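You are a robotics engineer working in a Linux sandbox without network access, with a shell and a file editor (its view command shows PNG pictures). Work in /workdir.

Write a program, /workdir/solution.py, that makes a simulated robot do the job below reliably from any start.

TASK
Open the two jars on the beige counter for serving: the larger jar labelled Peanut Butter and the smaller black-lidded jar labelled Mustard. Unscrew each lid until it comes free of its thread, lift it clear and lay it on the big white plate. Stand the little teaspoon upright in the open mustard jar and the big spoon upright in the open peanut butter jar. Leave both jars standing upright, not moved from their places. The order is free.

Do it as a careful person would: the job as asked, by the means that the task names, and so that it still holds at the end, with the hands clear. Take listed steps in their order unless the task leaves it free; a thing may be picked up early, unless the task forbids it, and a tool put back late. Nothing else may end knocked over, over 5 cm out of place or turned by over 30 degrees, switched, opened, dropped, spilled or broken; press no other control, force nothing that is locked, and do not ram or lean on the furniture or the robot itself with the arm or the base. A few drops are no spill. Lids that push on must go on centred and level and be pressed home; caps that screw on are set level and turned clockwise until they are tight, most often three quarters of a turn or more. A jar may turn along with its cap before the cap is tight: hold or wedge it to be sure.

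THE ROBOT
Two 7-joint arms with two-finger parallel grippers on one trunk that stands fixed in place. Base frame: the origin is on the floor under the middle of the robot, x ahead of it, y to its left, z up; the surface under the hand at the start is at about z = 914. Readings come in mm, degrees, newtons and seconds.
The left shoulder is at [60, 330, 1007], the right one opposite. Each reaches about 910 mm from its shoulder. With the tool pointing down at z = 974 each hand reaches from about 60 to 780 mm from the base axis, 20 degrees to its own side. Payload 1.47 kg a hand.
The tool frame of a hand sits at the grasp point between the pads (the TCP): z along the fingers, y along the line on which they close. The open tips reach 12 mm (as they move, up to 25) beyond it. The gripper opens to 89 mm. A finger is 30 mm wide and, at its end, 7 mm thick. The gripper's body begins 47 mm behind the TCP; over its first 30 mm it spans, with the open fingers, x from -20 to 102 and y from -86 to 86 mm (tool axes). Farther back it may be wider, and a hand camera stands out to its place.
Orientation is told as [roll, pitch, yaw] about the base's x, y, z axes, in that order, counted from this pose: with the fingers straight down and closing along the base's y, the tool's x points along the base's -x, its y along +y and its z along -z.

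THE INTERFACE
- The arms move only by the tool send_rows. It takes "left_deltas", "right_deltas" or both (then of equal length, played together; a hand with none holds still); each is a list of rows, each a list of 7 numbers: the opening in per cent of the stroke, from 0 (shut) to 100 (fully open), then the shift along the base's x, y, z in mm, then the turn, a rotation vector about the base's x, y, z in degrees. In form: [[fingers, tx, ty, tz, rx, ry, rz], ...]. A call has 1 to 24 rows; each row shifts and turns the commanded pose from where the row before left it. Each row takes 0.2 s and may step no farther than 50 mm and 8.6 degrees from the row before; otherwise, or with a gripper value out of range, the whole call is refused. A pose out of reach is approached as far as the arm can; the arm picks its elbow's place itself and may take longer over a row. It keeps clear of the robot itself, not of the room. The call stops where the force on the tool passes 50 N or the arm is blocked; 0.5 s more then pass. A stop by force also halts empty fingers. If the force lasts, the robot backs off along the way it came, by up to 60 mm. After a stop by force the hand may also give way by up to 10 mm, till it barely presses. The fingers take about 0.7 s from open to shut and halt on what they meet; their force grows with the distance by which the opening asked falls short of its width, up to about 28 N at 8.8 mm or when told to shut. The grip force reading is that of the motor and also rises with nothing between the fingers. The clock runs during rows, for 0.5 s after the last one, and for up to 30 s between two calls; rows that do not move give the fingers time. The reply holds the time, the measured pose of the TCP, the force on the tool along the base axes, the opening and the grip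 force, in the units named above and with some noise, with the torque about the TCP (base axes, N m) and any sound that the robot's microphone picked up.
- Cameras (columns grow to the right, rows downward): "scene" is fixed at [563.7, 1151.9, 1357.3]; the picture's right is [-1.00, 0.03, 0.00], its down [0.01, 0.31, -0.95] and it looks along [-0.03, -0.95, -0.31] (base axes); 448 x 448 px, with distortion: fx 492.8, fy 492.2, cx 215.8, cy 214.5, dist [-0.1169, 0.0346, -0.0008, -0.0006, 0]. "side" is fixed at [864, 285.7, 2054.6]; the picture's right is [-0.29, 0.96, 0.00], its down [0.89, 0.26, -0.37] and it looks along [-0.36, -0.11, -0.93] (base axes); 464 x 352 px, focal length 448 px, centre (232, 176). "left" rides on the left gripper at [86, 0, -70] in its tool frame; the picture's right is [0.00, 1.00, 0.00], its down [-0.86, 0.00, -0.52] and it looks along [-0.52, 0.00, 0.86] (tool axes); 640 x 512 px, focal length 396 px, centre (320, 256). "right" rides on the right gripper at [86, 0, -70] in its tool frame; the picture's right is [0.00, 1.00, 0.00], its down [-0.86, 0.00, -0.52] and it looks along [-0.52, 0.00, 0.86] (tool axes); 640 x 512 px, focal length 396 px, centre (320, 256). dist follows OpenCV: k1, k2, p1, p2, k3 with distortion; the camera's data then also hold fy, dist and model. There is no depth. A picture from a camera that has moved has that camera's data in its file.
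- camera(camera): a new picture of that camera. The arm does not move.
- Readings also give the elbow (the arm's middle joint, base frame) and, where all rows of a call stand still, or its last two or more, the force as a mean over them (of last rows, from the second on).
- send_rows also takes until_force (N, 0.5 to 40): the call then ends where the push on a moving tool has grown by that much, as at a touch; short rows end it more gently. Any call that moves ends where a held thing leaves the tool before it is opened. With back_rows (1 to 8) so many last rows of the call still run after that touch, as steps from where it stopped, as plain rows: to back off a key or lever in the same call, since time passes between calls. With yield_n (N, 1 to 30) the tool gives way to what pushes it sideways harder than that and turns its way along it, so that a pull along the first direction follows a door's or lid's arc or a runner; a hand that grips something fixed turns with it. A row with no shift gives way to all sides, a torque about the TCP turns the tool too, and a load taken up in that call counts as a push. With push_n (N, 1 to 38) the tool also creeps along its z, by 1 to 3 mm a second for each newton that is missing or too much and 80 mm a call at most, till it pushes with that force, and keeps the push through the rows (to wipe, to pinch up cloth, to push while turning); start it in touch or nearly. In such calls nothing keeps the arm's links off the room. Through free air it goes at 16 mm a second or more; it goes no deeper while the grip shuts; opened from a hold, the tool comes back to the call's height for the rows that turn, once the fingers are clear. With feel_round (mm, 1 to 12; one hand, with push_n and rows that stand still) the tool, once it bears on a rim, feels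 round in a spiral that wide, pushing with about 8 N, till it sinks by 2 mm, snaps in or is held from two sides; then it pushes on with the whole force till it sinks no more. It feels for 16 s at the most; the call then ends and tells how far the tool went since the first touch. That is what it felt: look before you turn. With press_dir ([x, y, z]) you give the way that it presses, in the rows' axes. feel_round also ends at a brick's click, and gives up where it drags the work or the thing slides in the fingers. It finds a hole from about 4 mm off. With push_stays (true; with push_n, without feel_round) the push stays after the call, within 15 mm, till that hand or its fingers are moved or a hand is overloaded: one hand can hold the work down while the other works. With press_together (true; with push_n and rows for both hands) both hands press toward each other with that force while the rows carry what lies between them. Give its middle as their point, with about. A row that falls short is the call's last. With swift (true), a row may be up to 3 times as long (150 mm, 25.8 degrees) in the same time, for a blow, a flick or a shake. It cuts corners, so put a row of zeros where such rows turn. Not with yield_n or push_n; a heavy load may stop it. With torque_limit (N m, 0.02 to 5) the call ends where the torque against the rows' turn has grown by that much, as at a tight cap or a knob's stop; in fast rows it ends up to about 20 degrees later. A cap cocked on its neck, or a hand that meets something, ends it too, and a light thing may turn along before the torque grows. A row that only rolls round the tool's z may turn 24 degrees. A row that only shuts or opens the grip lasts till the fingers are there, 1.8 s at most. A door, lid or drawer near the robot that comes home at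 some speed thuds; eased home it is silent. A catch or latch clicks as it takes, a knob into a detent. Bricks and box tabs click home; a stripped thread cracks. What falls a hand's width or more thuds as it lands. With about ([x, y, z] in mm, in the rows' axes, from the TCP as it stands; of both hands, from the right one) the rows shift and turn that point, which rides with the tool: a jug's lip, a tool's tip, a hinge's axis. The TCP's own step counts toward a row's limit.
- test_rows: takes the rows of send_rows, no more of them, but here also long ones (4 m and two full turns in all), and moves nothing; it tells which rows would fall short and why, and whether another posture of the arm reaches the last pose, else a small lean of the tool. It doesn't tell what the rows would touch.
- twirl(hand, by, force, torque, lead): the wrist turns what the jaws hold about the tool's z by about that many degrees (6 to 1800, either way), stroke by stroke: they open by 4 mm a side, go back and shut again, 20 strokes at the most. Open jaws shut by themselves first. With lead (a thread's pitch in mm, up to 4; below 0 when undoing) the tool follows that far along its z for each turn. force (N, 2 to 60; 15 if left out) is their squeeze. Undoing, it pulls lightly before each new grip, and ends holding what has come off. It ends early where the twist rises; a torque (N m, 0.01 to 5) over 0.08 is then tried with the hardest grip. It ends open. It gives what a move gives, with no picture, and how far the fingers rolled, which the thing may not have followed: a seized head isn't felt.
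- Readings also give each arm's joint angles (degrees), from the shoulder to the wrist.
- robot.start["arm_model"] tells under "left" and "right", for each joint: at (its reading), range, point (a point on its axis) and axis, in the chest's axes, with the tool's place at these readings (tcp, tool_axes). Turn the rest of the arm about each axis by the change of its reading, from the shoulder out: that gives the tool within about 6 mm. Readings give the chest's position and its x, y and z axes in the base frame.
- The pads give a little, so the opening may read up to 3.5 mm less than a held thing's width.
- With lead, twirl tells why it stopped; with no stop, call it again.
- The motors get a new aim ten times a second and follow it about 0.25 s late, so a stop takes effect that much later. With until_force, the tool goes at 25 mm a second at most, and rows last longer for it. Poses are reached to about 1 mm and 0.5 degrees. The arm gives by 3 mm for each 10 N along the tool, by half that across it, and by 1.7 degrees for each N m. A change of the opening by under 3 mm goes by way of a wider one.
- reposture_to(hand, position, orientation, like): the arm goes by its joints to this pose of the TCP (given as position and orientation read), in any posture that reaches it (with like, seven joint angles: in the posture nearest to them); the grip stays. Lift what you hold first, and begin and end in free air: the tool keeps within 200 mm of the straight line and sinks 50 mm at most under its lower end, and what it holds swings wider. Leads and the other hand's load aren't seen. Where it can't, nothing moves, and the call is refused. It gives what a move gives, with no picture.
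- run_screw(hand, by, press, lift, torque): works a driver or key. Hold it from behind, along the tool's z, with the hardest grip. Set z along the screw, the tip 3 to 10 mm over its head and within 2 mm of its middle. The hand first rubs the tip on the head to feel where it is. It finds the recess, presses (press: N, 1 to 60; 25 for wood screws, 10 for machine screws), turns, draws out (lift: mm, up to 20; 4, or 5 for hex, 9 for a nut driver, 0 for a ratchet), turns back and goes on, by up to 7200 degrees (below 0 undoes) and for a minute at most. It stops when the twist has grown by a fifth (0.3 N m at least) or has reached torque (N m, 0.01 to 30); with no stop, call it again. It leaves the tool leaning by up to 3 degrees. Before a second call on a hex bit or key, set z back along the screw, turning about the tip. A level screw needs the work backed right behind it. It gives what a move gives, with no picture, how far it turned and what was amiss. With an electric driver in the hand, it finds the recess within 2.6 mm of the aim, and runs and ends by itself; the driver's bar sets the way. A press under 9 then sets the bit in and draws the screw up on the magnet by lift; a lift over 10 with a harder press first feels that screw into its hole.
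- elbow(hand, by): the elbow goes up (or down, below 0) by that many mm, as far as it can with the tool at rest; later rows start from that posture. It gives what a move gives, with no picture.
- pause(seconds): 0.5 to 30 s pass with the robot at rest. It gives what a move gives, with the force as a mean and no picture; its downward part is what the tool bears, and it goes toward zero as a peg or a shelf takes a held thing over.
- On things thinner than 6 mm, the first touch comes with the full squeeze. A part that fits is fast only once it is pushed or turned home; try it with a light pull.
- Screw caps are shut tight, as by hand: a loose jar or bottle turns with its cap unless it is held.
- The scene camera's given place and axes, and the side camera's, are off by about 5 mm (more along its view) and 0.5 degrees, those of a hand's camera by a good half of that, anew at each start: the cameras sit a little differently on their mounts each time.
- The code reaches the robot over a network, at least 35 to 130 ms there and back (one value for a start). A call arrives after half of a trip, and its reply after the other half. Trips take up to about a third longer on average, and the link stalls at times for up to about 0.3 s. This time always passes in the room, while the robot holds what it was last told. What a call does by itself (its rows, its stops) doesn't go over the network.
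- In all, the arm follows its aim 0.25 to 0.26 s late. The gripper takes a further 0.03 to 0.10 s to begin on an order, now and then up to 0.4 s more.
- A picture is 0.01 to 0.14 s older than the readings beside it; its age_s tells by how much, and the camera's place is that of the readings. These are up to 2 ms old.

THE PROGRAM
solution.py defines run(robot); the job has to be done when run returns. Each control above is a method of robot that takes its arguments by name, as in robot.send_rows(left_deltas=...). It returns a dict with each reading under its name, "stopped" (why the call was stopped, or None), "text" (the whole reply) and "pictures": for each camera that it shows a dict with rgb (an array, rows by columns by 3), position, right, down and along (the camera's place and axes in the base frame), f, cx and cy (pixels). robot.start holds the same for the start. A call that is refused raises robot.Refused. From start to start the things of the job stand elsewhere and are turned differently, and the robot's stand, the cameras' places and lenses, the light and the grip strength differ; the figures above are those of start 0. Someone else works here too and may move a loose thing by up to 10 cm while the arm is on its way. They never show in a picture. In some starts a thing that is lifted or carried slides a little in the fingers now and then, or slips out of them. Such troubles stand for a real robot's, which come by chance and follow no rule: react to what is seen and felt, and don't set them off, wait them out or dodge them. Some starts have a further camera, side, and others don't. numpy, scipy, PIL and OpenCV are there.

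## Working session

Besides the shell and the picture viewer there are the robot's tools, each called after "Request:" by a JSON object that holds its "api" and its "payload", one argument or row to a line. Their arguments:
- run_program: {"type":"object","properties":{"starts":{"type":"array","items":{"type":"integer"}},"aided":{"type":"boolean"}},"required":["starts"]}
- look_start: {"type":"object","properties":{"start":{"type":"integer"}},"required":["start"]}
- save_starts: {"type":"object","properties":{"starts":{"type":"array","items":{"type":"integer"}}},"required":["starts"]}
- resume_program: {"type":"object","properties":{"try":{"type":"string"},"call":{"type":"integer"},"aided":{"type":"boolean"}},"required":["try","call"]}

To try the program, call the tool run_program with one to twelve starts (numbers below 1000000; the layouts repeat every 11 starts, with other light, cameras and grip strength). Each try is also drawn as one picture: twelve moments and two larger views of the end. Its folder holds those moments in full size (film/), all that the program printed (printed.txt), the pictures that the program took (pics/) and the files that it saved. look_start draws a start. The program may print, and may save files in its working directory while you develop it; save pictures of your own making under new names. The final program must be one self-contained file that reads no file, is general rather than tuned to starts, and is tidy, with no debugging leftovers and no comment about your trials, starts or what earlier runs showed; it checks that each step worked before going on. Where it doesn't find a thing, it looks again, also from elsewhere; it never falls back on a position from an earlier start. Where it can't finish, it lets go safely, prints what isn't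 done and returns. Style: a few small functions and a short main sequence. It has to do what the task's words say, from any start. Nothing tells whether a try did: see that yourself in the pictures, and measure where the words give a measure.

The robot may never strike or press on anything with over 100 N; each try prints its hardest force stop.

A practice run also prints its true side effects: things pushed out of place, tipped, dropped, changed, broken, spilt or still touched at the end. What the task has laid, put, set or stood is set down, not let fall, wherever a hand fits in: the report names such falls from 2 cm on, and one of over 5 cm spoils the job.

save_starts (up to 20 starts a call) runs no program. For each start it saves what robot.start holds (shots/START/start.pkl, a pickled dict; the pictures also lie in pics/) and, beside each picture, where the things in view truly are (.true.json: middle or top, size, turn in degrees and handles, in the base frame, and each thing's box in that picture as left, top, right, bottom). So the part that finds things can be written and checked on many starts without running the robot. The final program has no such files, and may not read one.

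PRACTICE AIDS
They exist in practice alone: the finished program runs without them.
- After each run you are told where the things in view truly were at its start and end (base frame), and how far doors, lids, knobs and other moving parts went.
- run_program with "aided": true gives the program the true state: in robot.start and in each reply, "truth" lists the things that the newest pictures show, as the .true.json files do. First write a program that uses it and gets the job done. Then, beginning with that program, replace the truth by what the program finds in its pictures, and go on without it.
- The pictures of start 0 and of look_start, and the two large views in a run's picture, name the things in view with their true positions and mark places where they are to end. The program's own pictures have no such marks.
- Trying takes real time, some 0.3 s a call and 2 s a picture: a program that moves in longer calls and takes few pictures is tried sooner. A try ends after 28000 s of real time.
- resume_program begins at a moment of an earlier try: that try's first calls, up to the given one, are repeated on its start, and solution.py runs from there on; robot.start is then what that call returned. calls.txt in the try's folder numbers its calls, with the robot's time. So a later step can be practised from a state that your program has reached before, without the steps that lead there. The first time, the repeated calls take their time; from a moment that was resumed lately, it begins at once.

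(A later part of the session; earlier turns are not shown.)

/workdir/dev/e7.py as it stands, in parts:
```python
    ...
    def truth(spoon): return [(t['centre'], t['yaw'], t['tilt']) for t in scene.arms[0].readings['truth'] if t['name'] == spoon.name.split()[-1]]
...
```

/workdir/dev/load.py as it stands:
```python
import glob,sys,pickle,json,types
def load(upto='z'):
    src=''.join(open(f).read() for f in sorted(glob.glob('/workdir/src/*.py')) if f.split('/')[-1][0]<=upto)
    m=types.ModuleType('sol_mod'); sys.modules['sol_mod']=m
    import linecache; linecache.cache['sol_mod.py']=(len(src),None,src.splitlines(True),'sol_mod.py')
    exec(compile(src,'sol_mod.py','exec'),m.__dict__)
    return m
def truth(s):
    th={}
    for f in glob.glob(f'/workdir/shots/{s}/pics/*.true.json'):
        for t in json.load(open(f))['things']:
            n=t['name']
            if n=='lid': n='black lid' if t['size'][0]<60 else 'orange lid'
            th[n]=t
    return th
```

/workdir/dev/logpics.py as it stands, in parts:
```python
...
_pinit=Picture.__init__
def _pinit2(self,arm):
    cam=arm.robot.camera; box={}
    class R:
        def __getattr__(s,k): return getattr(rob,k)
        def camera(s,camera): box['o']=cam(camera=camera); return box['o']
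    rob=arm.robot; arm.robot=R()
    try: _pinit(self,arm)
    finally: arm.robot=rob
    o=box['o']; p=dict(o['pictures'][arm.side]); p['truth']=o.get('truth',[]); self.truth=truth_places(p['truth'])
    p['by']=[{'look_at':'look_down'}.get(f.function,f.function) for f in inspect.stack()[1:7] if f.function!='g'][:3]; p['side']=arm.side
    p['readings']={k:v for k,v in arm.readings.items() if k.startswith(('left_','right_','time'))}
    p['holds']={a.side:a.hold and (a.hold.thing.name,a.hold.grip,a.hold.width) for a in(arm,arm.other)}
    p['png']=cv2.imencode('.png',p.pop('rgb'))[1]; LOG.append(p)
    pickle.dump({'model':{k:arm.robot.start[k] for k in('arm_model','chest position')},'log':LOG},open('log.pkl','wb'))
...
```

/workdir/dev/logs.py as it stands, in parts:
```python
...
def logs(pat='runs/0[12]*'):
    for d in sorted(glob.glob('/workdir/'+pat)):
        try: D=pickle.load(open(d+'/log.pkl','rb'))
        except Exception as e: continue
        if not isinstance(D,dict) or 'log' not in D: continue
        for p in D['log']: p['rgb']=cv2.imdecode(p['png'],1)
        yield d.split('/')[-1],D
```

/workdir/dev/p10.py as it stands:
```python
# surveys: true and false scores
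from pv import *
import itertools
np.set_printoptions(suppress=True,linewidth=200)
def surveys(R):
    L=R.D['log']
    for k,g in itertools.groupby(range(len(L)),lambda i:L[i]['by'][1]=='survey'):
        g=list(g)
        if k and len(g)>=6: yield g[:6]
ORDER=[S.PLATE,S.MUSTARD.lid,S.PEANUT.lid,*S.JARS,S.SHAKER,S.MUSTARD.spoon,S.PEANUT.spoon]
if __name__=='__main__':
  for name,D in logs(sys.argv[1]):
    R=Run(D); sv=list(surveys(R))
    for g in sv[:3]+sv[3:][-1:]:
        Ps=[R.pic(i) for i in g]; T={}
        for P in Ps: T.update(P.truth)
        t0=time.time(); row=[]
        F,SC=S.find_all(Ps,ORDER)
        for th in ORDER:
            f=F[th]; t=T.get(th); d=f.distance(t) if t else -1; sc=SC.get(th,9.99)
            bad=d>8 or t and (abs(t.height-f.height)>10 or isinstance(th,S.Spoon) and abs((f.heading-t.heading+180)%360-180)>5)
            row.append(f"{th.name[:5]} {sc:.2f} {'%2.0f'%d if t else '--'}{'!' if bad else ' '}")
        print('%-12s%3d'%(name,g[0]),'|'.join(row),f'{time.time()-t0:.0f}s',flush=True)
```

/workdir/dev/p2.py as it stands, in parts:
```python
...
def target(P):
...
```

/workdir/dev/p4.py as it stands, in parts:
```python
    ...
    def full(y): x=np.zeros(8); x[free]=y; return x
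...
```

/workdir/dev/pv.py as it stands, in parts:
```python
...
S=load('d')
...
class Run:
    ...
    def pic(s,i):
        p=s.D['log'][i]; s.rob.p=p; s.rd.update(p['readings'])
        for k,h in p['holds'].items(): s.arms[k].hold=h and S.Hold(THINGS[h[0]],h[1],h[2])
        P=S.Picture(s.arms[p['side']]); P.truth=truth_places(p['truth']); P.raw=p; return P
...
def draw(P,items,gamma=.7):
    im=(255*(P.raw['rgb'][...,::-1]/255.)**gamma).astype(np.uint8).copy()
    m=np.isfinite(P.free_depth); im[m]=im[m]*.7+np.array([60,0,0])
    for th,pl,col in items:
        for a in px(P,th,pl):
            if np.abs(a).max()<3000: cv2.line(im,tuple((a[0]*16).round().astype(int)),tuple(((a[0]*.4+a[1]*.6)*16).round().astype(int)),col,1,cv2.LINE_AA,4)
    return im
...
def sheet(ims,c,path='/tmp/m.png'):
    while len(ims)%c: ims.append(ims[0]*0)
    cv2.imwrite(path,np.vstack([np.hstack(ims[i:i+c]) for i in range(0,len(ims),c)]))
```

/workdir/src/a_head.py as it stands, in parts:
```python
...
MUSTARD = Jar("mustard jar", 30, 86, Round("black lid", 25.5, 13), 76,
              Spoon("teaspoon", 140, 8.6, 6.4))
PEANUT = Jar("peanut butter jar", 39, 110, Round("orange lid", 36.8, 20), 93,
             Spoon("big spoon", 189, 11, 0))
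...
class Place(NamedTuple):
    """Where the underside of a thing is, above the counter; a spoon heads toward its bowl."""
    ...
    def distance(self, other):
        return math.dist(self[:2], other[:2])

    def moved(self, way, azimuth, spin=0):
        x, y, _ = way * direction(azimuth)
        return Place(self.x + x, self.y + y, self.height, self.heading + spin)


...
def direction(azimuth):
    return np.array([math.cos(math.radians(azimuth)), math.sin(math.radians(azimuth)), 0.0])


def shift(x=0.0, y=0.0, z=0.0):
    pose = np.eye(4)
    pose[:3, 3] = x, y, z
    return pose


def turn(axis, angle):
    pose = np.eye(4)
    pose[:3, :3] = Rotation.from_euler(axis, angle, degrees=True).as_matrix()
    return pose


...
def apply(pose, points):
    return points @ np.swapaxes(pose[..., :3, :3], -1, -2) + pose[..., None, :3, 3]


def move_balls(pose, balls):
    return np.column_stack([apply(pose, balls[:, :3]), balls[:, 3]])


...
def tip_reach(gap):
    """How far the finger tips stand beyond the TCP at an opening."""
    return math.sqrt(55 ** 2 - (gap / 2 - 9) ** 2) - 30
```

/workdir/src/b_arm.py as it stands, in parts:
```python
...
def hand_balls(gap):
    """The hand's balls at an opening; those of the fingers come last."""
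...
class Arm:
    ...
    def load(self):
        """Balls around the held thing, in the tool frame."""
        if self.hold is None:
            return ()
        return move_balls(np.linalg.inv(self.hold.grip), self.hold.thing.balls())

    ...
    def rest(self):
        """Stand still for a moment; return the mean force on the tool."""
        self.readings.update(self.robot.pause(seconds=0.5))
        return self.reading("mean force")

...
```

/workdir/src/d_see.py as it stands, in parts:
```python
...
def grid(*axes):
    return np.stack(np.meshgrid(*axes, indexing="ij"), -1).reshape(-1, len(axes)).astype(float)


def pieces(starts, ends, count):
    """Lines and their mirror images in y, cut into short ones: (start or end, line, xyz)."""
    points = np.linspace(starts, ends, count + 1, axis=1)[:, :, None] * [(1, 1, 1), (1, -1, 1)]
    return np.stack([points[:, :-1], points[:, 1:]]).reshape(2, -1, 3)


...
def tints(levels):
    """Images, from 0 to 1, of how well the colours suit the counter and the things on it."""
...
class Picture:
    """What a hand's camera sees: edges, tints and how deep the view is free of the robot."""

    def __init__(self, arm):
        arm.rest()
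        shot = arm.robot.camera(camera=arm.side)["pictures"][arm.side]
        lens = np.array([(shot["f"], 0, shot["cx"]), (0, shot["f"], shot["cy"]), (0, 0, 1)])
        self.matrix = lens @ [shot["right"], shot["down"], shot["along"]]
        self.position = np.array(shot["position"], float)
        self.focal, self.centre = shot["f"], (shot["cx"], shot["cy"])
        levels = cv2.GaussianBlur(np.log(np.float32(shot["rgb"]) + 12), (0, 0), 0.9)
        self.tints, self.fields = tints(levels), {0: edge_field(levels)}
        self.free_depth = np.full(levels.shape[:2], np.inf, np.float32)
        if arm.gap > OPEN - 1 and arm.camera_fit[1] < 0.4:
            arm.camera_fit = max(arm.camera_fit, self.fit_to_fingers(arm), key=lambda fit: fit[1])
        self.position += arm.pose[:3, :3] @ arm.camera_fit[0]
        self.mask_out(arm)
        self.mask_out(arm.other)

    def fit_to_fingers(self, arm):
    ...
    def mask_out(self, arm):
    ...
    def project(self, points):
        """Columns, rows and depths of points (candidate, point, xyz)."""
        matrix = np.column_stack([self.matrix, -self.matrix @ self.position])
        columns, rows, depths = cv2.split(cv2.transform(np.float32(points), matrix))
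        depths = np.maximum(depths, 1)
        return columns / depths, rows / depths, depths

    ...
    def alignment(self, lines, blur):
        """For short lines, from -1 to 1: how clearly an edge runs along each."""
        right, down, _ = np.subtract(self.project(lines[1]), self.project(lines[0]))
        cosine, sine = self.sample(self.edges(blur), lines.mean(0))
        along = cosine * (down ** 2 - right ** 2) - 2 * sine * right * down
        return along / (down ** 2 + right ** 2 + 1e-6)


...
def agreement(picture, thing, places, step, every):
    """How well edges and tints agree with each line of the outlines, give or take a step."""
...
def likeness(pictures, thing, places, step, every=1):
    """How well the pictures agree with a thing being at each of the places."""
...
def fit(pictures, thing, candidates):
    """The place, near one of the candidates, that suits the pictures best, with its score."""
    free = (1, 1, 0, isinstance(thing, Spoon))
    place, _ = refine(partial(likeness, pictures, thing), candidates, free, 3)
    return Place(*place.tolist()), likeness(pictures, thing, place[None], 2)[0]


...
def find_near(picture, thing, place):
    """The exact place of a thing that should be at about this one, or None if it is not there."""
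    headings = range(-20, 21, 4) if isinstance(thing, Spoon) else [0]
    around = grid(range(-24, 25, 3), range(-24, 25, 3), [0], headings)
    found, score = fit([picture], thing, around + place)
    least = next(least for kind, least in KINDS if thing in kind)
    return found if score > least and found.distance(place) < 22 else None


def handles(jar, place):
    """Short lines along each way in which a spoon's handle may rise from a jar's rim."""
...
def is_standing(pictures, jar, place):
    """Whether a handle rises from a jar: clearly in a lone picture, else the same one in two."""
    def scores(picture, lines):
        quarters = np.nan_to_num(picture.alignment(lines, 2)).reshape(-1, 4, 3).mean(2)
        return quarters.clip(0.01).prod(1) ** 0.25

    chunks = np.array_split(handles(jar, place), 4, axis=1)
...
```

View /tmp/m1.png

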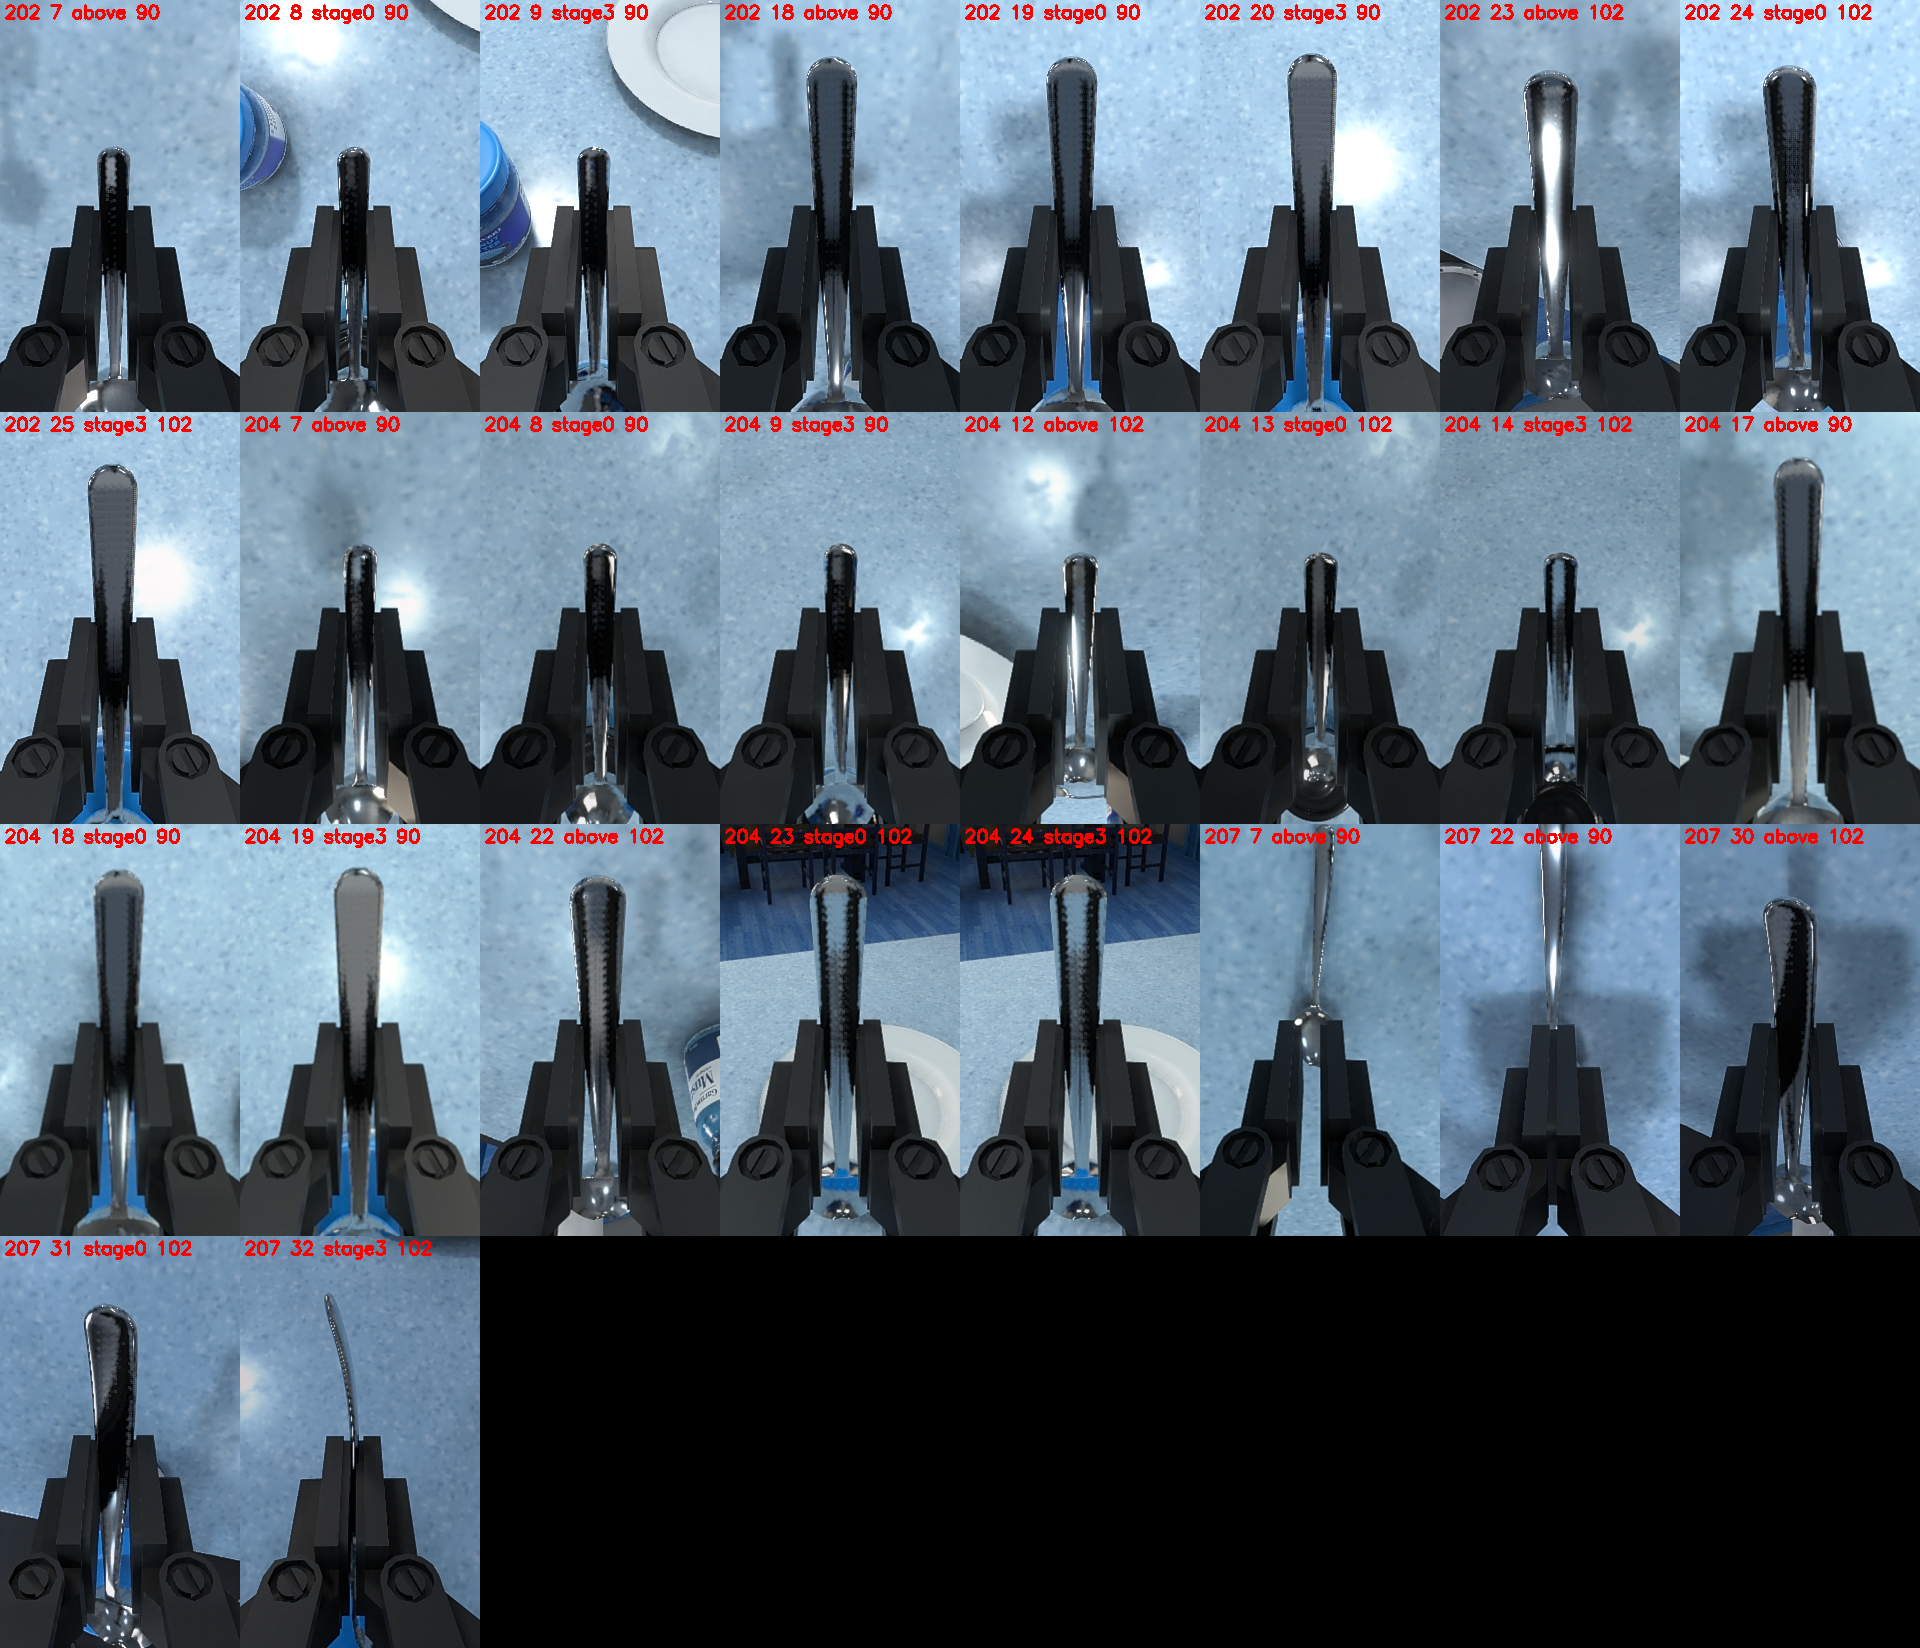

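```bash
cd /workdir; cat dev/logs.py; cat dev/p23.py | head -40; ls runs/*/log.pkl | wc -l
```

```text
import pickle,glob,cv2,numpy as np
def logs(pat='runs/0[12]*'):
    for d in sorted(glob.glob('/workdir/'+pat)):
        try: D=pickle.load(open(d+'/log.pkl','rb'))
        except Exception as e: continue
        if not isinstance(D,dict) or 'log' not in D: continue
        for p in D['log']: p['rgb']=cv2.imdecode(p['png'],1)
        yield d.split('/')[-1],D
from p22 import *
for k,g in itertools.groupby(O,key=lambda o:(o['name'],o['jar'],o['by'])):
    g=list(g)
    if g[0]['name'][:3]=='021': continue
    jar=THINGS[g[0]['jar']]; pl=S.Place(*g[0]['place']); Ps=[pic(o) for o in g[:3]]
    print(g[0]['name'][:3],g[0]['i'],g[0]['stands'],[bool(S.is_standing(Ps[:n+1],jar,pl)) for n in range(len(Ps))],end=' | ')
58
```

```bash
cd /workdir; cat dev/p22.py; grep -l "find_near" dev/p*.py; cat dev/p20.py 2>/dev/null | head -60
```

```text
from pv import *
import itertools
O=pickle.load(open('/workdir/dev/standing.pkl','rb'))
def pic(o):
    p=dict(o['p']); p['rgb']=cv2.imdecode(p['png'],1); R=Run({'model':o['model'],'log':[p]}); R.arms[p['side']].camera_fit=o['fit']; return R.pic(0)
grid=S.grid
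def handles(jar,place):
    rows=grid(*[range(-33,34,3)]*2,*[np.arange(-.8,.81,.08)]*2)
    feet,leans=rows[:,:2],rows[:,2:]
    r=np.hypot(*feet.T)
    # the spoon's lower end lies inside the jar, and its handle near the rim
    ok=(r<jar.lid.radius-3)&(r>jar.lid.radius-16)&(np.hypot(*(feet-leans*jar.height*.6).T)<jar.radius)
    feet,leans=feet[ok],leans[ok]
    way=np.column_stack([leans,np.ones(len(leans))]); way/=np.linalg.norm(way,axis=1,keepdims=True)
    pts=np.column_stack([feet,np.full(len(feet),jar.height)])[:,None]+way[:,None]*np.linspace(8,jar.spoon.length/3+4,13)[:,None]+(place[0],place[1],S.COUNTER)
    return np.stack([pts[:,:-1],pts[:,1:]])
def per_view(P,L,blur):
    v=np.nan_to_num(np.vstack([P.alignment(l,blur) for l in np.array_split(L,4,axis=1)])).reshape(L.shape[1],4,3).mean(2)
    return np.clip(v,.01,1).prod(1)**.25
if __name__=='__main__':
    B=[float(a) for a in sys.argv[1:]]
    groups=[list(g) for k,g in itertools.groupby(O,key=lambda o:(o['name'],o['jar'],o['by']))]
    for g in groups:
        if g[0]['name'][:3]=='021': continue
        if len(g)>4: g=g[:6]
        jar=THINGS[g[0]['jar']]; pl=S.Place(*g[0]['place']); Ps=[pic(o) for o in g]; t=time.time()
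        L=handles(jar,pl); txt=''
        for b in B:
            V=[per_view(P,L,b) for P in Ps]
            txt+=f' |{b}: '+' '.join('%.2f'%v.max() for v in V)
            if len(V)>1: txt+=' pairs '+' '.join('%.2f'%np.minimum(a,c).max() for a,c in itertools.combinations(V[:4],2))
            N=[[per_view(P,handles(jar,pl.moved(110,az)),b) for P in Ps[:3]] for az in (0,90,180,270)]
            txt+=' off '+' '.join('%.2f'%(max(np.minimum(a,c).max() for a,c in itertools.combinations(n,2)) if len(n)>1 else n[0].max()) for n in N)
        print(g[0]['name'],g[0]['i'],jar.name[:4],g[0]['stands'],L.shape[1],txt,flush=True)
dev/p19.py
from pv import *
ims=[]
for name,D in logs('runs/041_start102'):
    for i,p in enumerate(D['log']):
        if 'look_into' in p['by'] or p['by'][0]=='pick_up' and 35<i<45:
            im=cv2.resize(p['rgb'][...,::-1],None,fx=.75,fy=.75,interpolation=cv2.INTER_AREA); cv2.putText(im,f'102 {i}',(4,18),0,.6,(0,0,255),2); ims.append(im)
for name,D in logs('runs/041_start103'):
    for i in (30,):
        p=D['log'][i]; im=cv2.resize(p['rgb'][...,::-1],None,fx=.75,fy=.75,interpolation=cv2.INTER_AREA); cv2.putText(im,f'103 {i}',(4,18),0,.6,(0,0,255),2); ims.append(im)
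sheet(ims,4)
from p10 import surveys
for name,D in logs('runs/024*'):
    R=Run(D); g=next(surveys(R)); Ps=[R.pic(i) for i in g]; T={}
    for P in Ps: T.update(P.truth)
    sp=S.counter_spots(Ps); hull=cv2.convexHull(np.float32(sp[:,:2]))
    print(name,'near x',[int(sp[np.abs(sp[:,1]-y)<3,0].min(initial=9999)) for y in(-450,-300,0,300,450)],'y',sp[:,1].min(),sp[:,1].max(),'far',sp[:,0].max(),{t.name[:5]:round(cv2.pointPolygonTest(hull,tuple(map(float,p[:2])),True)) for t,p in T.items() if t in S.JARS or isinstance(t,S.Spoon)})
```

```bash
cd /workdir; cat dev/pv.py; cat dev/p19.py | head -50
```

```text
# offline perception harness
import sys,time; sys.path.insert(0,'/workdir/dev')
from logs import *
from load import load
S=load('d')
ns=dict(S.__dict__); exec(open('/workdir/dev/aided.py').read(),ns); truth_places=ns['truth_places']
THINGS={t.name:t for j in S.JARS for t in(j,j.lid,j.spoon)}; THINGS.update(plate=S.PLATE,shaker=S.SHAKER)
class Rob:
    def __init__(s,D): s.start=D['model']; s.p=None
    def camera(s,camera): return {'pictures':{camera:s.p}}
    def pause(s,seconds): return {}
class Run:
    def __init__(s,D):
        s.D=D; s.rob=Rob(D); s.rd=dict(D['log'][0]['readings'])
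        s.arms={k:S.Arm(s.rob,k,s.rd) for k in('left','right')}
        s.arms['left'].other=s.arms['right']; s.arms['right'].other=s.arms['left']
    def pic(s,i):
        p=s.D['log'][i]; s.rob.p=p; s.rd.update(p['readings'])
        for k,h in p['holds'].items(): s.arms[k].hold=h and S.Hold(THINGS[h[0]],h[1],h[2])
        P=S.Picture(s.arms[p['side']]); P.truth=truth_places(p['truth']); P.raw=p; return P
def px(P,th,pl):
    L=S.outline(th,np.array([pl],float),P.position)
    return np.stack([np.stack(P.project(l)[:2],-1)[0] for l in L],1)
def draw(P,items,gamma=.7):
    im=(255*(P.raw['rgb'][...,::-1]/255.)**gamma).astype(np.uint8).copy()
    m=np.isfinite(P.free_depth); im[m]=im[m]*.7+np.array([60,0,0])
    for th,pl,col in items:
        for a in px(P,th,pl):
            if np.abs(a).max()<3000: cv2.line(im,tuple((a[0]*16).round().astype(int)),tuple(((a[0]*.4+a[1]*.6)*16).round().astype(int)),col,1,cv2.LINE_AA,4)
    return im
def zoom(P,items,n=600,pad=40):
    q=px(P,*items[0][:2]).reshape(-1,2); lo,hi=q.min(0),q.max(0); size=(hi-lo).max()+pad; lo=(lo+hi)/2-size/2; k=n/size
    im=cv2.warpAffine((255*(P.raw['rgb'][...,::-1]/255.)**.7).astype(np.uint8),np.array([[k,0,-lo[0]*k],[0,k,-lo[1]*k]]),(n,n),flags=cv2.INTER_CUBIC)
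    for th,pl,col in items:
        for a in px(P,th,pl):
            a=(a-lo)*k*16
            if np.abs(a).max()<1e6: cv2.line(im,tuple((a[0]*.8+a[1]*.2).round().astype(int)),tuple((a[0]*.2+a[1]*.8).round().astype(int)),col,1,cv2.LINE_AA,4)
    return im
def seen(P,th,pl): return np.isfinite(P.alignment(S.outline(th,np.array([pl],float),P.position),1.)).mean()
def sheet(ims,c,path='/tmp/m.png'):
    while len(ims)%c: ims.append(ims[0]*0)
    cv2.imwrite(path,np.vstack([np.hstack(ims[i:i+c]) for i in range(0,len(ims),c)]))
from pv import *
from p2 import target
out=[]
for name,D in logs('runs/024*'):
    R=Run(D)
    for i,p in enumerate(D['log']):
        if p['by'][1]=='survey' and i>1: continue
        P=R.pic(i); th=target(P)
        if not isinstance(th,S.Spoon) or p['by'][0]!='pick_up' or 'take_spoon' not in p['by'] or 'shift_spoon' in p['by']: continue
        t=P.truth[th]; f=S.find_near(P,th,t)
        if f is None: print(name,i,'none'); continue
        u=S.direction(t.heading)[:2]; e=np.array(f)-t
        print(name,i,th.name,round(e[:2]@u,1),round(e[:2]@(-u[1],u[0]),1),round(e[3],1),R.arms[p['side']].camera_fit[0].round(1))
        if len(out)<8 and i<25: out.append(zoom(P,[(th,t,(0,255,0)),(th,f,(255,0,255))],480))
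sheet(out,4)
```

```bash
cd /workdir; cat > dev/raw.py <<'E'
# pictures of unaided runs (png + json): the hand's pose is taken from the camera's
from pv import *
import json,types
FROM=np.linalg.inv(S.shift(86,0,-70)@S.turn('y',-31.2))
def rawpic(path,fit=None):
    j=json.load(open(path+'.json')); j['rgb']=cv2.imread(path+'.png')[...,::-1].copy()
    C=np.eye(4); C[:3,:3]=np.array([np.negative(j['down']),j['right'],j['along']]).T; C[:3,3]=j['position']; T=C@FROM
    B=S.move_balls(T,S.hand_balls(89))
    N=types.SimpleNamespace
    far=N(model=N(balls=lambda *a:(np.full((1,1,3),9999.),np.ones(1))),joints=np.zeros(7),gap=89,load=())
    arm=N(rest=lambda:0,robot=N(camera=lambda camera:{'pictures':{'x':j}}),side='x',gap=89,camera_fit=fit or (np.zeros(3),0.),pose=T,other=far,
          model=N(balls=lambda *a:(B[None,:,:3],B[:,3])),joints=np.zeros(7),load=())
    P=S.Picture(arm); P.raw=j; P.fit=arm.camera_fit; return P
E
cat > dev/p24.py <<'E'
from raw import *
d='/workdir/runs/047_start208/pics/'
f=rawpic(d+'009_left').fit; print(f)
P=rawpic(d+'415_left',f); th=S.PEANUT.spoon; t=S.Place(640,327,0,54)
around=S.grid(range(-24,25,3),range(-24,25,3),[0],range(-20,21,4))
pl,sc=S.fit([P],th,around+t); print(pl,sc,S.likeness([P],th,np.array([t]),2))
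v=S.agreement(P,th,np.array([pl]),2,1)[0]; print(np.round(v.reshape(-1,2).T,1))
ims=[draw(P,[(th,pl,(0,255,0))],1),cv2.cvtColor(np.uint8(P.tints[th]*255),8)]
f=rawpic(d+'016_right').fit; Q=rawpic(d+'409_right',f); jar=S.MUSTARD; at=S.Place(378,-146)
L=S.handles(jar,at); a=np.nan_to_num(np.vstack([Q.alignment(l,2) for l in np.array_split(L,4,axis=1)])).reshape(-1,4,3).mean(2); s=a.clip(.01).prod(1)**.25; k=s.argmax(); print(s[k],a[k],L[0,k,0],L[1,k,-1])
im=Q.raw['rgb'][...,::-1].copy(); c,r,_=Q.project(L[:,k]); cv2.line(im,(int(c[0,0]),int(r[0,0])),(int(c[1,-1]),int(r[1,-1])),(0,0,255),1); ims.append(im)
sheet(ims,3)
E
cd dev; python p24.py
```

```text
(array([-1.25,  0.5 ,  2.5 ]), np.float64(0.5421834034932544))
Place(x=639.625, y=325.875, height=0.0, heading=54.0) 0.2301960627636906 [0.21749734]
[[ 0.   0.   0.1  0.2  0.7  0.7  0.7  0.2  0.2  0.1  0.1  0.1  0.4  0.
   0.1  0.1 -0.  -0.1  0.4  0.3  0.4  0.4  0.4  0.6  0.6  0.6  0.6  0.6]
 [ 0.1  0.1  0.1  0.1  0.1  0.1  0.1  0.2  0.1  0.1  0.1  0.1  0.2 -0.1
  -0.1  0.1  0.   0.3  0.2  0.4  0.5  0.5  0.6  0.5  0.1  0.2  0.5  0.6]]
0.2974004 [0.3086697  0.31102276 0.29662424 0.27470925] [ 366.91807984 -123.83615969 1006.50600049] [ 355.81450568 -101.62901136 1041.20466975]
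```

View /tmp/m.png

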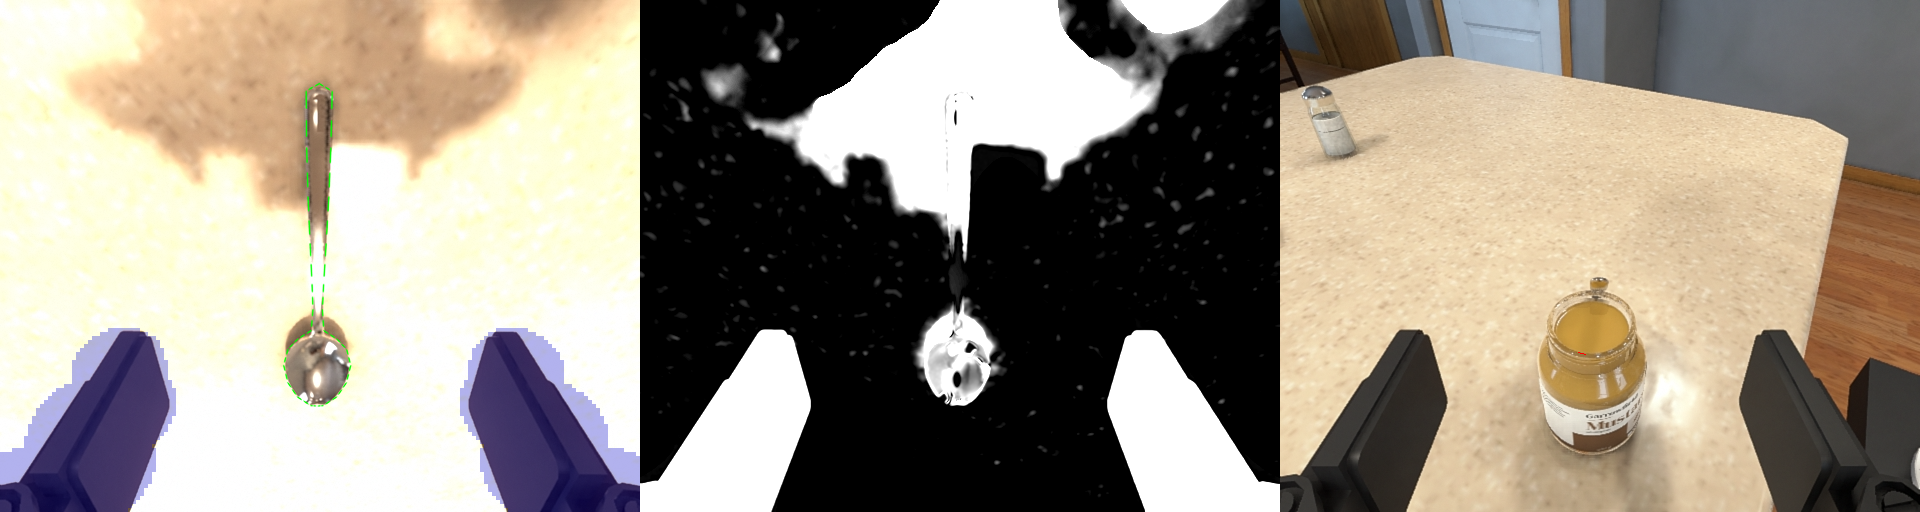

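```bash
cd /workdir/dev; export OMP_NUM_THREADS=1 OPENBLAS_NUM_THREADS=1; cat p2.py | head -20; cat > p25.py <<'E'
from pv import *
from p2 import target
import collections
pos=collections.defaultdict(list); neg=collections.defaultdict(list); rng=np.random.default_rng(0)
for name,D in logs(sys.argv[1]):
    R=Run(D)
    for i,p in enumerate(D['log']):
        if ('survey' in p['by'] and i>1) or not p['truth'] or 'tag' in p or p['by'][0] in('stand_spoon',) or 'look_into' in p['by']: continue
        try: P=R.pic(i); th=target(P)
        except Exception as e: continue
        if 'survey' in p['by'] or th not in P.truth: continue
        t=P.truth[th]; heads=range(-20,21,4) if isinstance(th,S.Spoon) else [0]
        around=S.grid(range(-24,25,3),range(-24,25,3),[0],heads)
        f,s=S.fit([P],th,around+t)
        if f.distance(t)<8: pos[th.name].append(round(s,2))
        for k in range(2):
            o=t.moved(rng.uniform(40,100),rng.uniform(0,360),rng.uniform(-30,30)); f,s=S.fit([P],th,around+o)
            if f.distance(o)<22 and f.distance(t)>8: neg[th.name].append((round(float(s),2),round(f.distance(t))))
for k in pos: print(k,len(pos[k]),'pos',np.sort(pos[k])[:8],'neg',len(neg[k]),sorted(neg[k])[::-1][:10])
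E
(timeout 500 python p25.py 'runs/0[4]*' > /tmp/a.txt 2>&1 & timeout 500 python p25.py 'runs/02[4-9]*' > /tmp/b.txt 2>&1; wait); cat /tmp/a.txt /tmp/b.txt
```

```text
from pv import *
from collections import defaultdict
np.set_printoptions(suppress=True,linewidth=200)
def target(P):
    by=P.raw['by']; a=P.raw['side']; r=P.raw['readings']; xy=np.array(r[a+'_position'][:2])
    def nearest(ths): 
        ths=[t for t in ths if t in P.truth]
        return min(ths,key=lambda t:np.hypot(*(np.array(P.truth[t][:2])-xy))) if ths else None
    lids=[j.lid for j in S.JARS]; sp=[j.spoon for j in S.JARS]
    if by[0]=='unscrew': return nearest([l for l in lids if l in P.truth and P.truth[l].height>50])
    if by[0]=='lay_lid': return nearest([S.PLATE])
    if by[0] in('put_down','pick_up'): return nearest(lids if 'lay_lid' in by else lids+sp)
    if by[0]=='look_down' and by[1]=='take_spoon':
        xy=P.position[:2]+P.matrix[2,:2]*320; return nearest(S.JARS)
if __name__=='__main__':
  out=[]; res=defaultdict(list); rng=np.random.default_rng(0)
  for name,D in logs(sys.argv[1]):
    R=Run(D)
    for i,p in enumerate(D['log']):
        if p['by'][1]=='survey' and i>1: continue
black lid 18 pos [0.39 0.44 0.44 0.46 0.49 0.53 0.61 0.63] neg 17 [(0.37, 66), (0.37, 66), (0.3, 66), (0.04, 88), (0.04, 87), (0.03, 97), (0.03, 75), (0.02, 112), (0.02, 95), (0.02, 87)]
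plate 12 pos [0.1  0.11 0.13 0.13 0.14 0.16 0.17 0.18] neg 8 [(0.04, 80), (0.04, 64), (0.03, 61), (0.02, 78), (0.02, 78), (0.02, 66), (0.01, 91), (0.01, 51)]
orange lid 18 pos [0.43 0.48 0.49 0.5  0.52 0.53 0.55 0.55] neg 8 [(0.04, 84), (0.03, 98), (0.03, 93), (0.03, 85), (0.02, 97), (0.02, 85), (0.02, 80), (0.01, 83)]
mustard jar 20 pos [0.33 0.33 0.34 0.34 0.34 0.34 0.34 0.34] neg 14 [(0.05, 50), (0.04, 106), (0.04, 105), (0.04, 80), (0.03, 57), (0.03, 55), (0.03, 44), (0.02, 58), (0.02, 57), (0.02, 57)]
teaspoon 21 pos [0.34 0.39 0.39 0.42 0.43 0.43 0.44 0.44] neg 4 [(0.11, 71), (0.03, 100), (0.03, 92), (0.03, 92)]
peanut butter jar 9 pos [0.32 0.33 0.33 0.36 0.36 0.37 0.37 0.38] neg 8 [(0.05, 88), (0.04, 81), (0.04, 77), (0.03, 84), (0.03, 84), (0.03, 84), (0.03, 81), (0.02, 88)]
big spoon 24 pos [0.29 0.35 0.39 0.4  0.4  0.41 0.41 0.42] neg 8 [(0.14, 88), (0.11, 81), (0.05, 58), (0.04, 51), (0.03, 98), (0.02, 108), (0.02, 85), (0.01, 103)]
black lid 33 pos [0.41 0.43 0.45 0.45 0.47 0.48 0.5  0.5 ] neg 22 [(0.32, 67), (0.29, 103), (0.29, 67), (0.05, 69), (0.04, 66), (0.04, 63), (0.04, 57), (0.04, 54), (0.03, 72), (0.02, 91)]
plate 22 pos [0.12 0.13 0.13 0.14 0.14 0.15 0.15 0.16] neg 13 [(0.04, 85), (0.04, 69), (0.04, 67), (0.04, 65), (0.04, 65), (0.03, 83), (0.03, 80), (0.03, 66), (0.03, 65), (0.03, 65)]
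orange lid 33 pos [0.37 0.41 0.46 0.48 0.49 0.51 0.54 0.54] neg 14 [(0.06, 111), (0.05, 99), (0.04, 86), (0.04, 84), (0.03, 96), (0.03, 92), (0.02, 99), (0.02, 93), (0.02, 93), (0.02, 92)]
mustard jar 18 pos [0.32 0.33 0.33 0.35 0.35 0.35 0.35 0.35] neg 12 [(0.03, 69), (0.03, 57), (0.03, 57), (0.03, 56), (0.02, 76), (0.02, 60), (0.02, 57), (0.02, 57), (0.02, 56), (0.02, 56)]
teaspoon 19 pos [0.4  0.44 0.47 0.49 0.5  0.5  0.5  0.51] neg 7 [(0.19, 61), (0.16, 65), (0.13, 73), (0.03, 91), (0.03, 75), (0.03, 52), (0.01, 111)]
peanut butter jar 18 pos [0.27 0.28 0.3  0.31 0.31 0.32 0.33 0.33] neg 16 [(0.07, 82), (0.07, 82), (0.06, 78), (0.05, 79), (0.04, 88), (0.04, 80), (0.04, 79), (0.04, 79), (0.04, 78), (0.04, 67)]
big spoon 20 pos [0.38 0.4  0.41 0.42 0.43 0.45 0.45 0.46] neg 5 [(0.06, 94), (0.04, 104), (0.03, 87), (0.03, 78), (0.02, 91)]
```

```bash
cd /workdir; python - <<'E'
p='src/d_see.py'; s=open(p).read()
s=s.replace('''    """The exact place of a thing that should be at about this one, or None if it is not there."""
''','''    """The exact place of a thing that should be at about this one, or None if it is not there.

    Right at the expected place a fainter likeness will do, as in glare or the hand's shadow.
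    """
''')
s=s.replace('''    return found if score > least and found.distance(place) < 22 else None
''','''    off = found.distance(place)
    return found if off < 22 and score > least * (0.6 if off < 6 else 1) else None


def overhang(arm, spoon):
    """How far the end of a gripped spoon's handle seems to stand out from the TCP."""
    picture = Picture(arm, masked=False)
    side = np.array([direction(angle) for angle in range(0, 91, 18)]) - (1, 0, 0)
    side = np.vstack([side, side[-1] - np.outer((0.5, 1, 1.5), (1, 0, 0))]) * spoon.width / 2
    ends = grid(np.arange(18, 72, 0.25), np.arange(-3, 3.1, 0.5), [tip_reach(spoon.width) - 3])
    lines = pieces(side[:-1], side[1:], 1)[:, None] + ends[:, None]
    return ends[picture.alignment(apply(arm.pose, lines), 1.5).mean(1).argmax(), 0]
''')
s=s.replace('''        quarters = np.nan_to_num(picture.alignment(lines, 2)).reshape(-1, 4, 3).mean(2)
        return quarters.clip(0.01).prod(1) ** 0.25
''','''        columns, rows, _ = picture.project(lines[0])
        long = np.hypot(np.ptp(columns, 1), np.ptp(rows, 1)) > 32
        quarters = np.nan_to_num(picture.alignment(lines, 2)).reshape(-1, 4, 3).mean(2)
        return long * quarters.clip(0.01).prod(1) ** 0.25
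''')
s=s.replace("def __init__(self, arm):\n        arm.rest()","def __init__(self, arm, masked=True):\n        arm.rest()")
s=s.replace('''        self.mask_out(arm)
        self.mask_out(arm.other)
''','''        if masked:
            self.mask_out(arm)
            self.mask_out(arm.other)
''')
open(p,'w').write(s)
p='dev/logpics.py'; s=open(p).read()
s=s.replace("def _pinit2(self,arm):","def _pinit2(self,arm,**kw):").replace("try: _pinit(self,arm)","try: _pinit(self,arm,**kw)")
open(p,'w').write(s)
E
cd dev; cat > p26.py <<'E'
from pv import *
ims=[]
for name,D in logs(sys.argv[1]):
    R=Run(D); R.pic(0); R.pic(1); R.pic(2); R.pic(3)
    for i,p in enumerate(D['log']):
        if 'tag' not in p and p['by'][0]!='overhang': continue
        P=R.pic(i); arm=R.arms[p['side']]
        if arm.hold: th=arm.hold.thing
        else: th=S.MUSTARD.spoon if arm.gap<9.8 else S.PEANUT.spoon
        al=S.Picture.alignment; box=[]
        def spy(s,l,b): r=al(s,l,b); box.append((l,r)); return r
        S.Picture.alignment=spy; o=S.overhang(arm,th); S.Picture.alignment=al
        l,r=box[-1]; m=r.mean(1); k=m.argmax(); prof=m.reshape(-1,13).max(1); far=np.abs(np.arange(len(prof))-k//13)>8
        im=p['rgb'][...,::-1].copy(); c,rw,_=P.project(l[:,k])
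        for j in range(c.shape[1]): cv2.line(im,(int(c[0,j]*16),int(rw[0,j]*16)),(int(c[1,j]*16),int(rw[1,j]*16)),(0,255,0),1,cv2.LINE_AA,4)
        im=im[110:330,240:400].copy(); cv2.putText(im,f'{name[-3:]} {i} {o:.1f}',(2,14),0,.5,(0,0,255),2); cv2.putText(im,f'{m[k]:.2f} / {prof[far].max():.2f}',(2,210),0,.5,(0,255,255),2); ims.append(im)
        print(name,i,p.get('tag'),th.name,o,'%.2f %.2f'%(m[k],prof[far].max()))
sheet(ims,12)
E
python p26.py 'runs/049*'
cat > p27.py <<'E'
from raw import *
import glob
for d in sorted(glob.glob('/workdir/runs/047_*')):
    for f in sorted(glob.glob(d+'/pics/*.png')):
        j=json.load(open(f[:-4]+'.json'))
        if not f.split('/')[-1].startswith('000') and j['position'][2]<1200 and -0.66<j['along'][2]<-0.6:
            P=rawpic(f[:-4]); jar=S.MUSTARD if j['position'][2]<1165 else S.PEANUT
            a=np.array(j['along'][:2]); a/=np.linalg.norm(a); at=S.Place(*(np.array(j['position'][:2])+a*(133 if jar==S.MUSTARD else 128)))
            print(d[-3:],jar.name[:4],bool(S.is_standing([P],jar,at)),end=' | ')
E
python p27.py; echo; python p23.py
```

```text
049_start202 7 above 90 teaspoon 36.5 0.35 0.29
049_start202 8 stage0 90 teaspoon 34.25 0.36 0.27
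049_start202 9 stage3 90 teaspoon 34.75 0.30 0.29
049_start202 18 above 90 big spoon 58.5 0.33 0.26
049_start202 19 stage0 90 big spoon 58.25 0.30 0.29
049_start202 20 stage3 90 big spoon 60.25 0.29 0.25
049_start202 23 above 102 big spoon 57.5 0.33 0.26
049_start202 24 stage0 102 big spoon 56.75 0.34 0.31
049_start202 25 stage3 102 big spoon 61.25 0.31 0.26
049_start204 7 above 90 teaspoon 33.75 0.24 0.24
049_start204 8 stage0 90 teaspoon 36.5 0.27 0.23
049_start204 9 stage3 90 teaspoon 36.75 0.30 0.28
049_start204 12 above 102 teaspoon 32.75 0.28 0.18
049_start204 13 stage0 102 teaspoon 32.75 0.33 0.24
049_start204 14 stage3 102 teaspoon 32.75 0.34 0.29
049_start204 17 above 90 big spoon 58.0 0.35 0.30
049_start204 18 stage0 90 big spoon 57.5 0.31 0.28
049_start204 19 stage3 90 big spoon 61.25 0.38 0.28
049_start204 22 above 102 big spoon 56.0 0.35 0.24
049_start204 23 stage0 102 big spoon 58.75 0.24 0.24
049_start204 24 stage3 102 big spoon 59.0 0.25 0.23
049_start207 7 above 90 teaspoon 18.0 0.13 0.12
049_start207 22 above 90 big spoon 18.0 0.11 0.09
049_start207 30 above 102 big spoon 52.25 0.28 0.20
049_start207 31 stage0 102 big spoon 52.75 0.31 0.25
049_start207 32 stage3 102 big spoon 18.25 0.13 0.10
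200 must True | 200 pean True | 201 must True | 201 pean True | 202 must True | 202 pean True | 203 must True | 203 pean True | 204 must True | 204 pean True | 205 must True | 205 pean True | 206 must True | 206 pean True | 207 must True | 207 pean True | 208 must True | 209 must True | 209 pean True | 210 must True | 210 pean True | 
024 16 True [True] | 024 19 True [True] | 024 16 True [True] | 024 22 True [True] | 024 27 True [True] | 024 30 False [True] | 024 16 True [True] | 024 19 True [True] | 024 16 True [True] | 024 19 True [True] | 024 16 True [True] | 024 19 True [True] | 024 24 True [True] | 024 54 True [True] | 024 16 True [True] | 024 19 True [True] | 024 24 True [True] | 024 30 True [True] | 024 24 True [True] | 024 35 True [True] | 024 32 True [True] | 024 35 True [True] | 038 16 True [True] | 038 19 True [True] | 038 16 True [True] | 038 62 True [True] | 038 67 True [True] | 038 73 True [True] | 038 16 True [True] | 038 19 True [True] | 039 16 True [True] | 039 27 True [True] | 039 16 True [True] | 039 27 True [True] | 039 24 True [True] | 039 30 True [True] | 041 54 False [False, False, False] | 041 82 True [True] | 041 82 True [True] | 041 16 True [True] | 041 19 True [True] | 042 10 True [True] | 042 25 True [True, True] | 042 55 True [True] | 042 70 True [True, True, True] | 042 158 True [True, True, True] | 042 161 True [True, True, True] | 
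```

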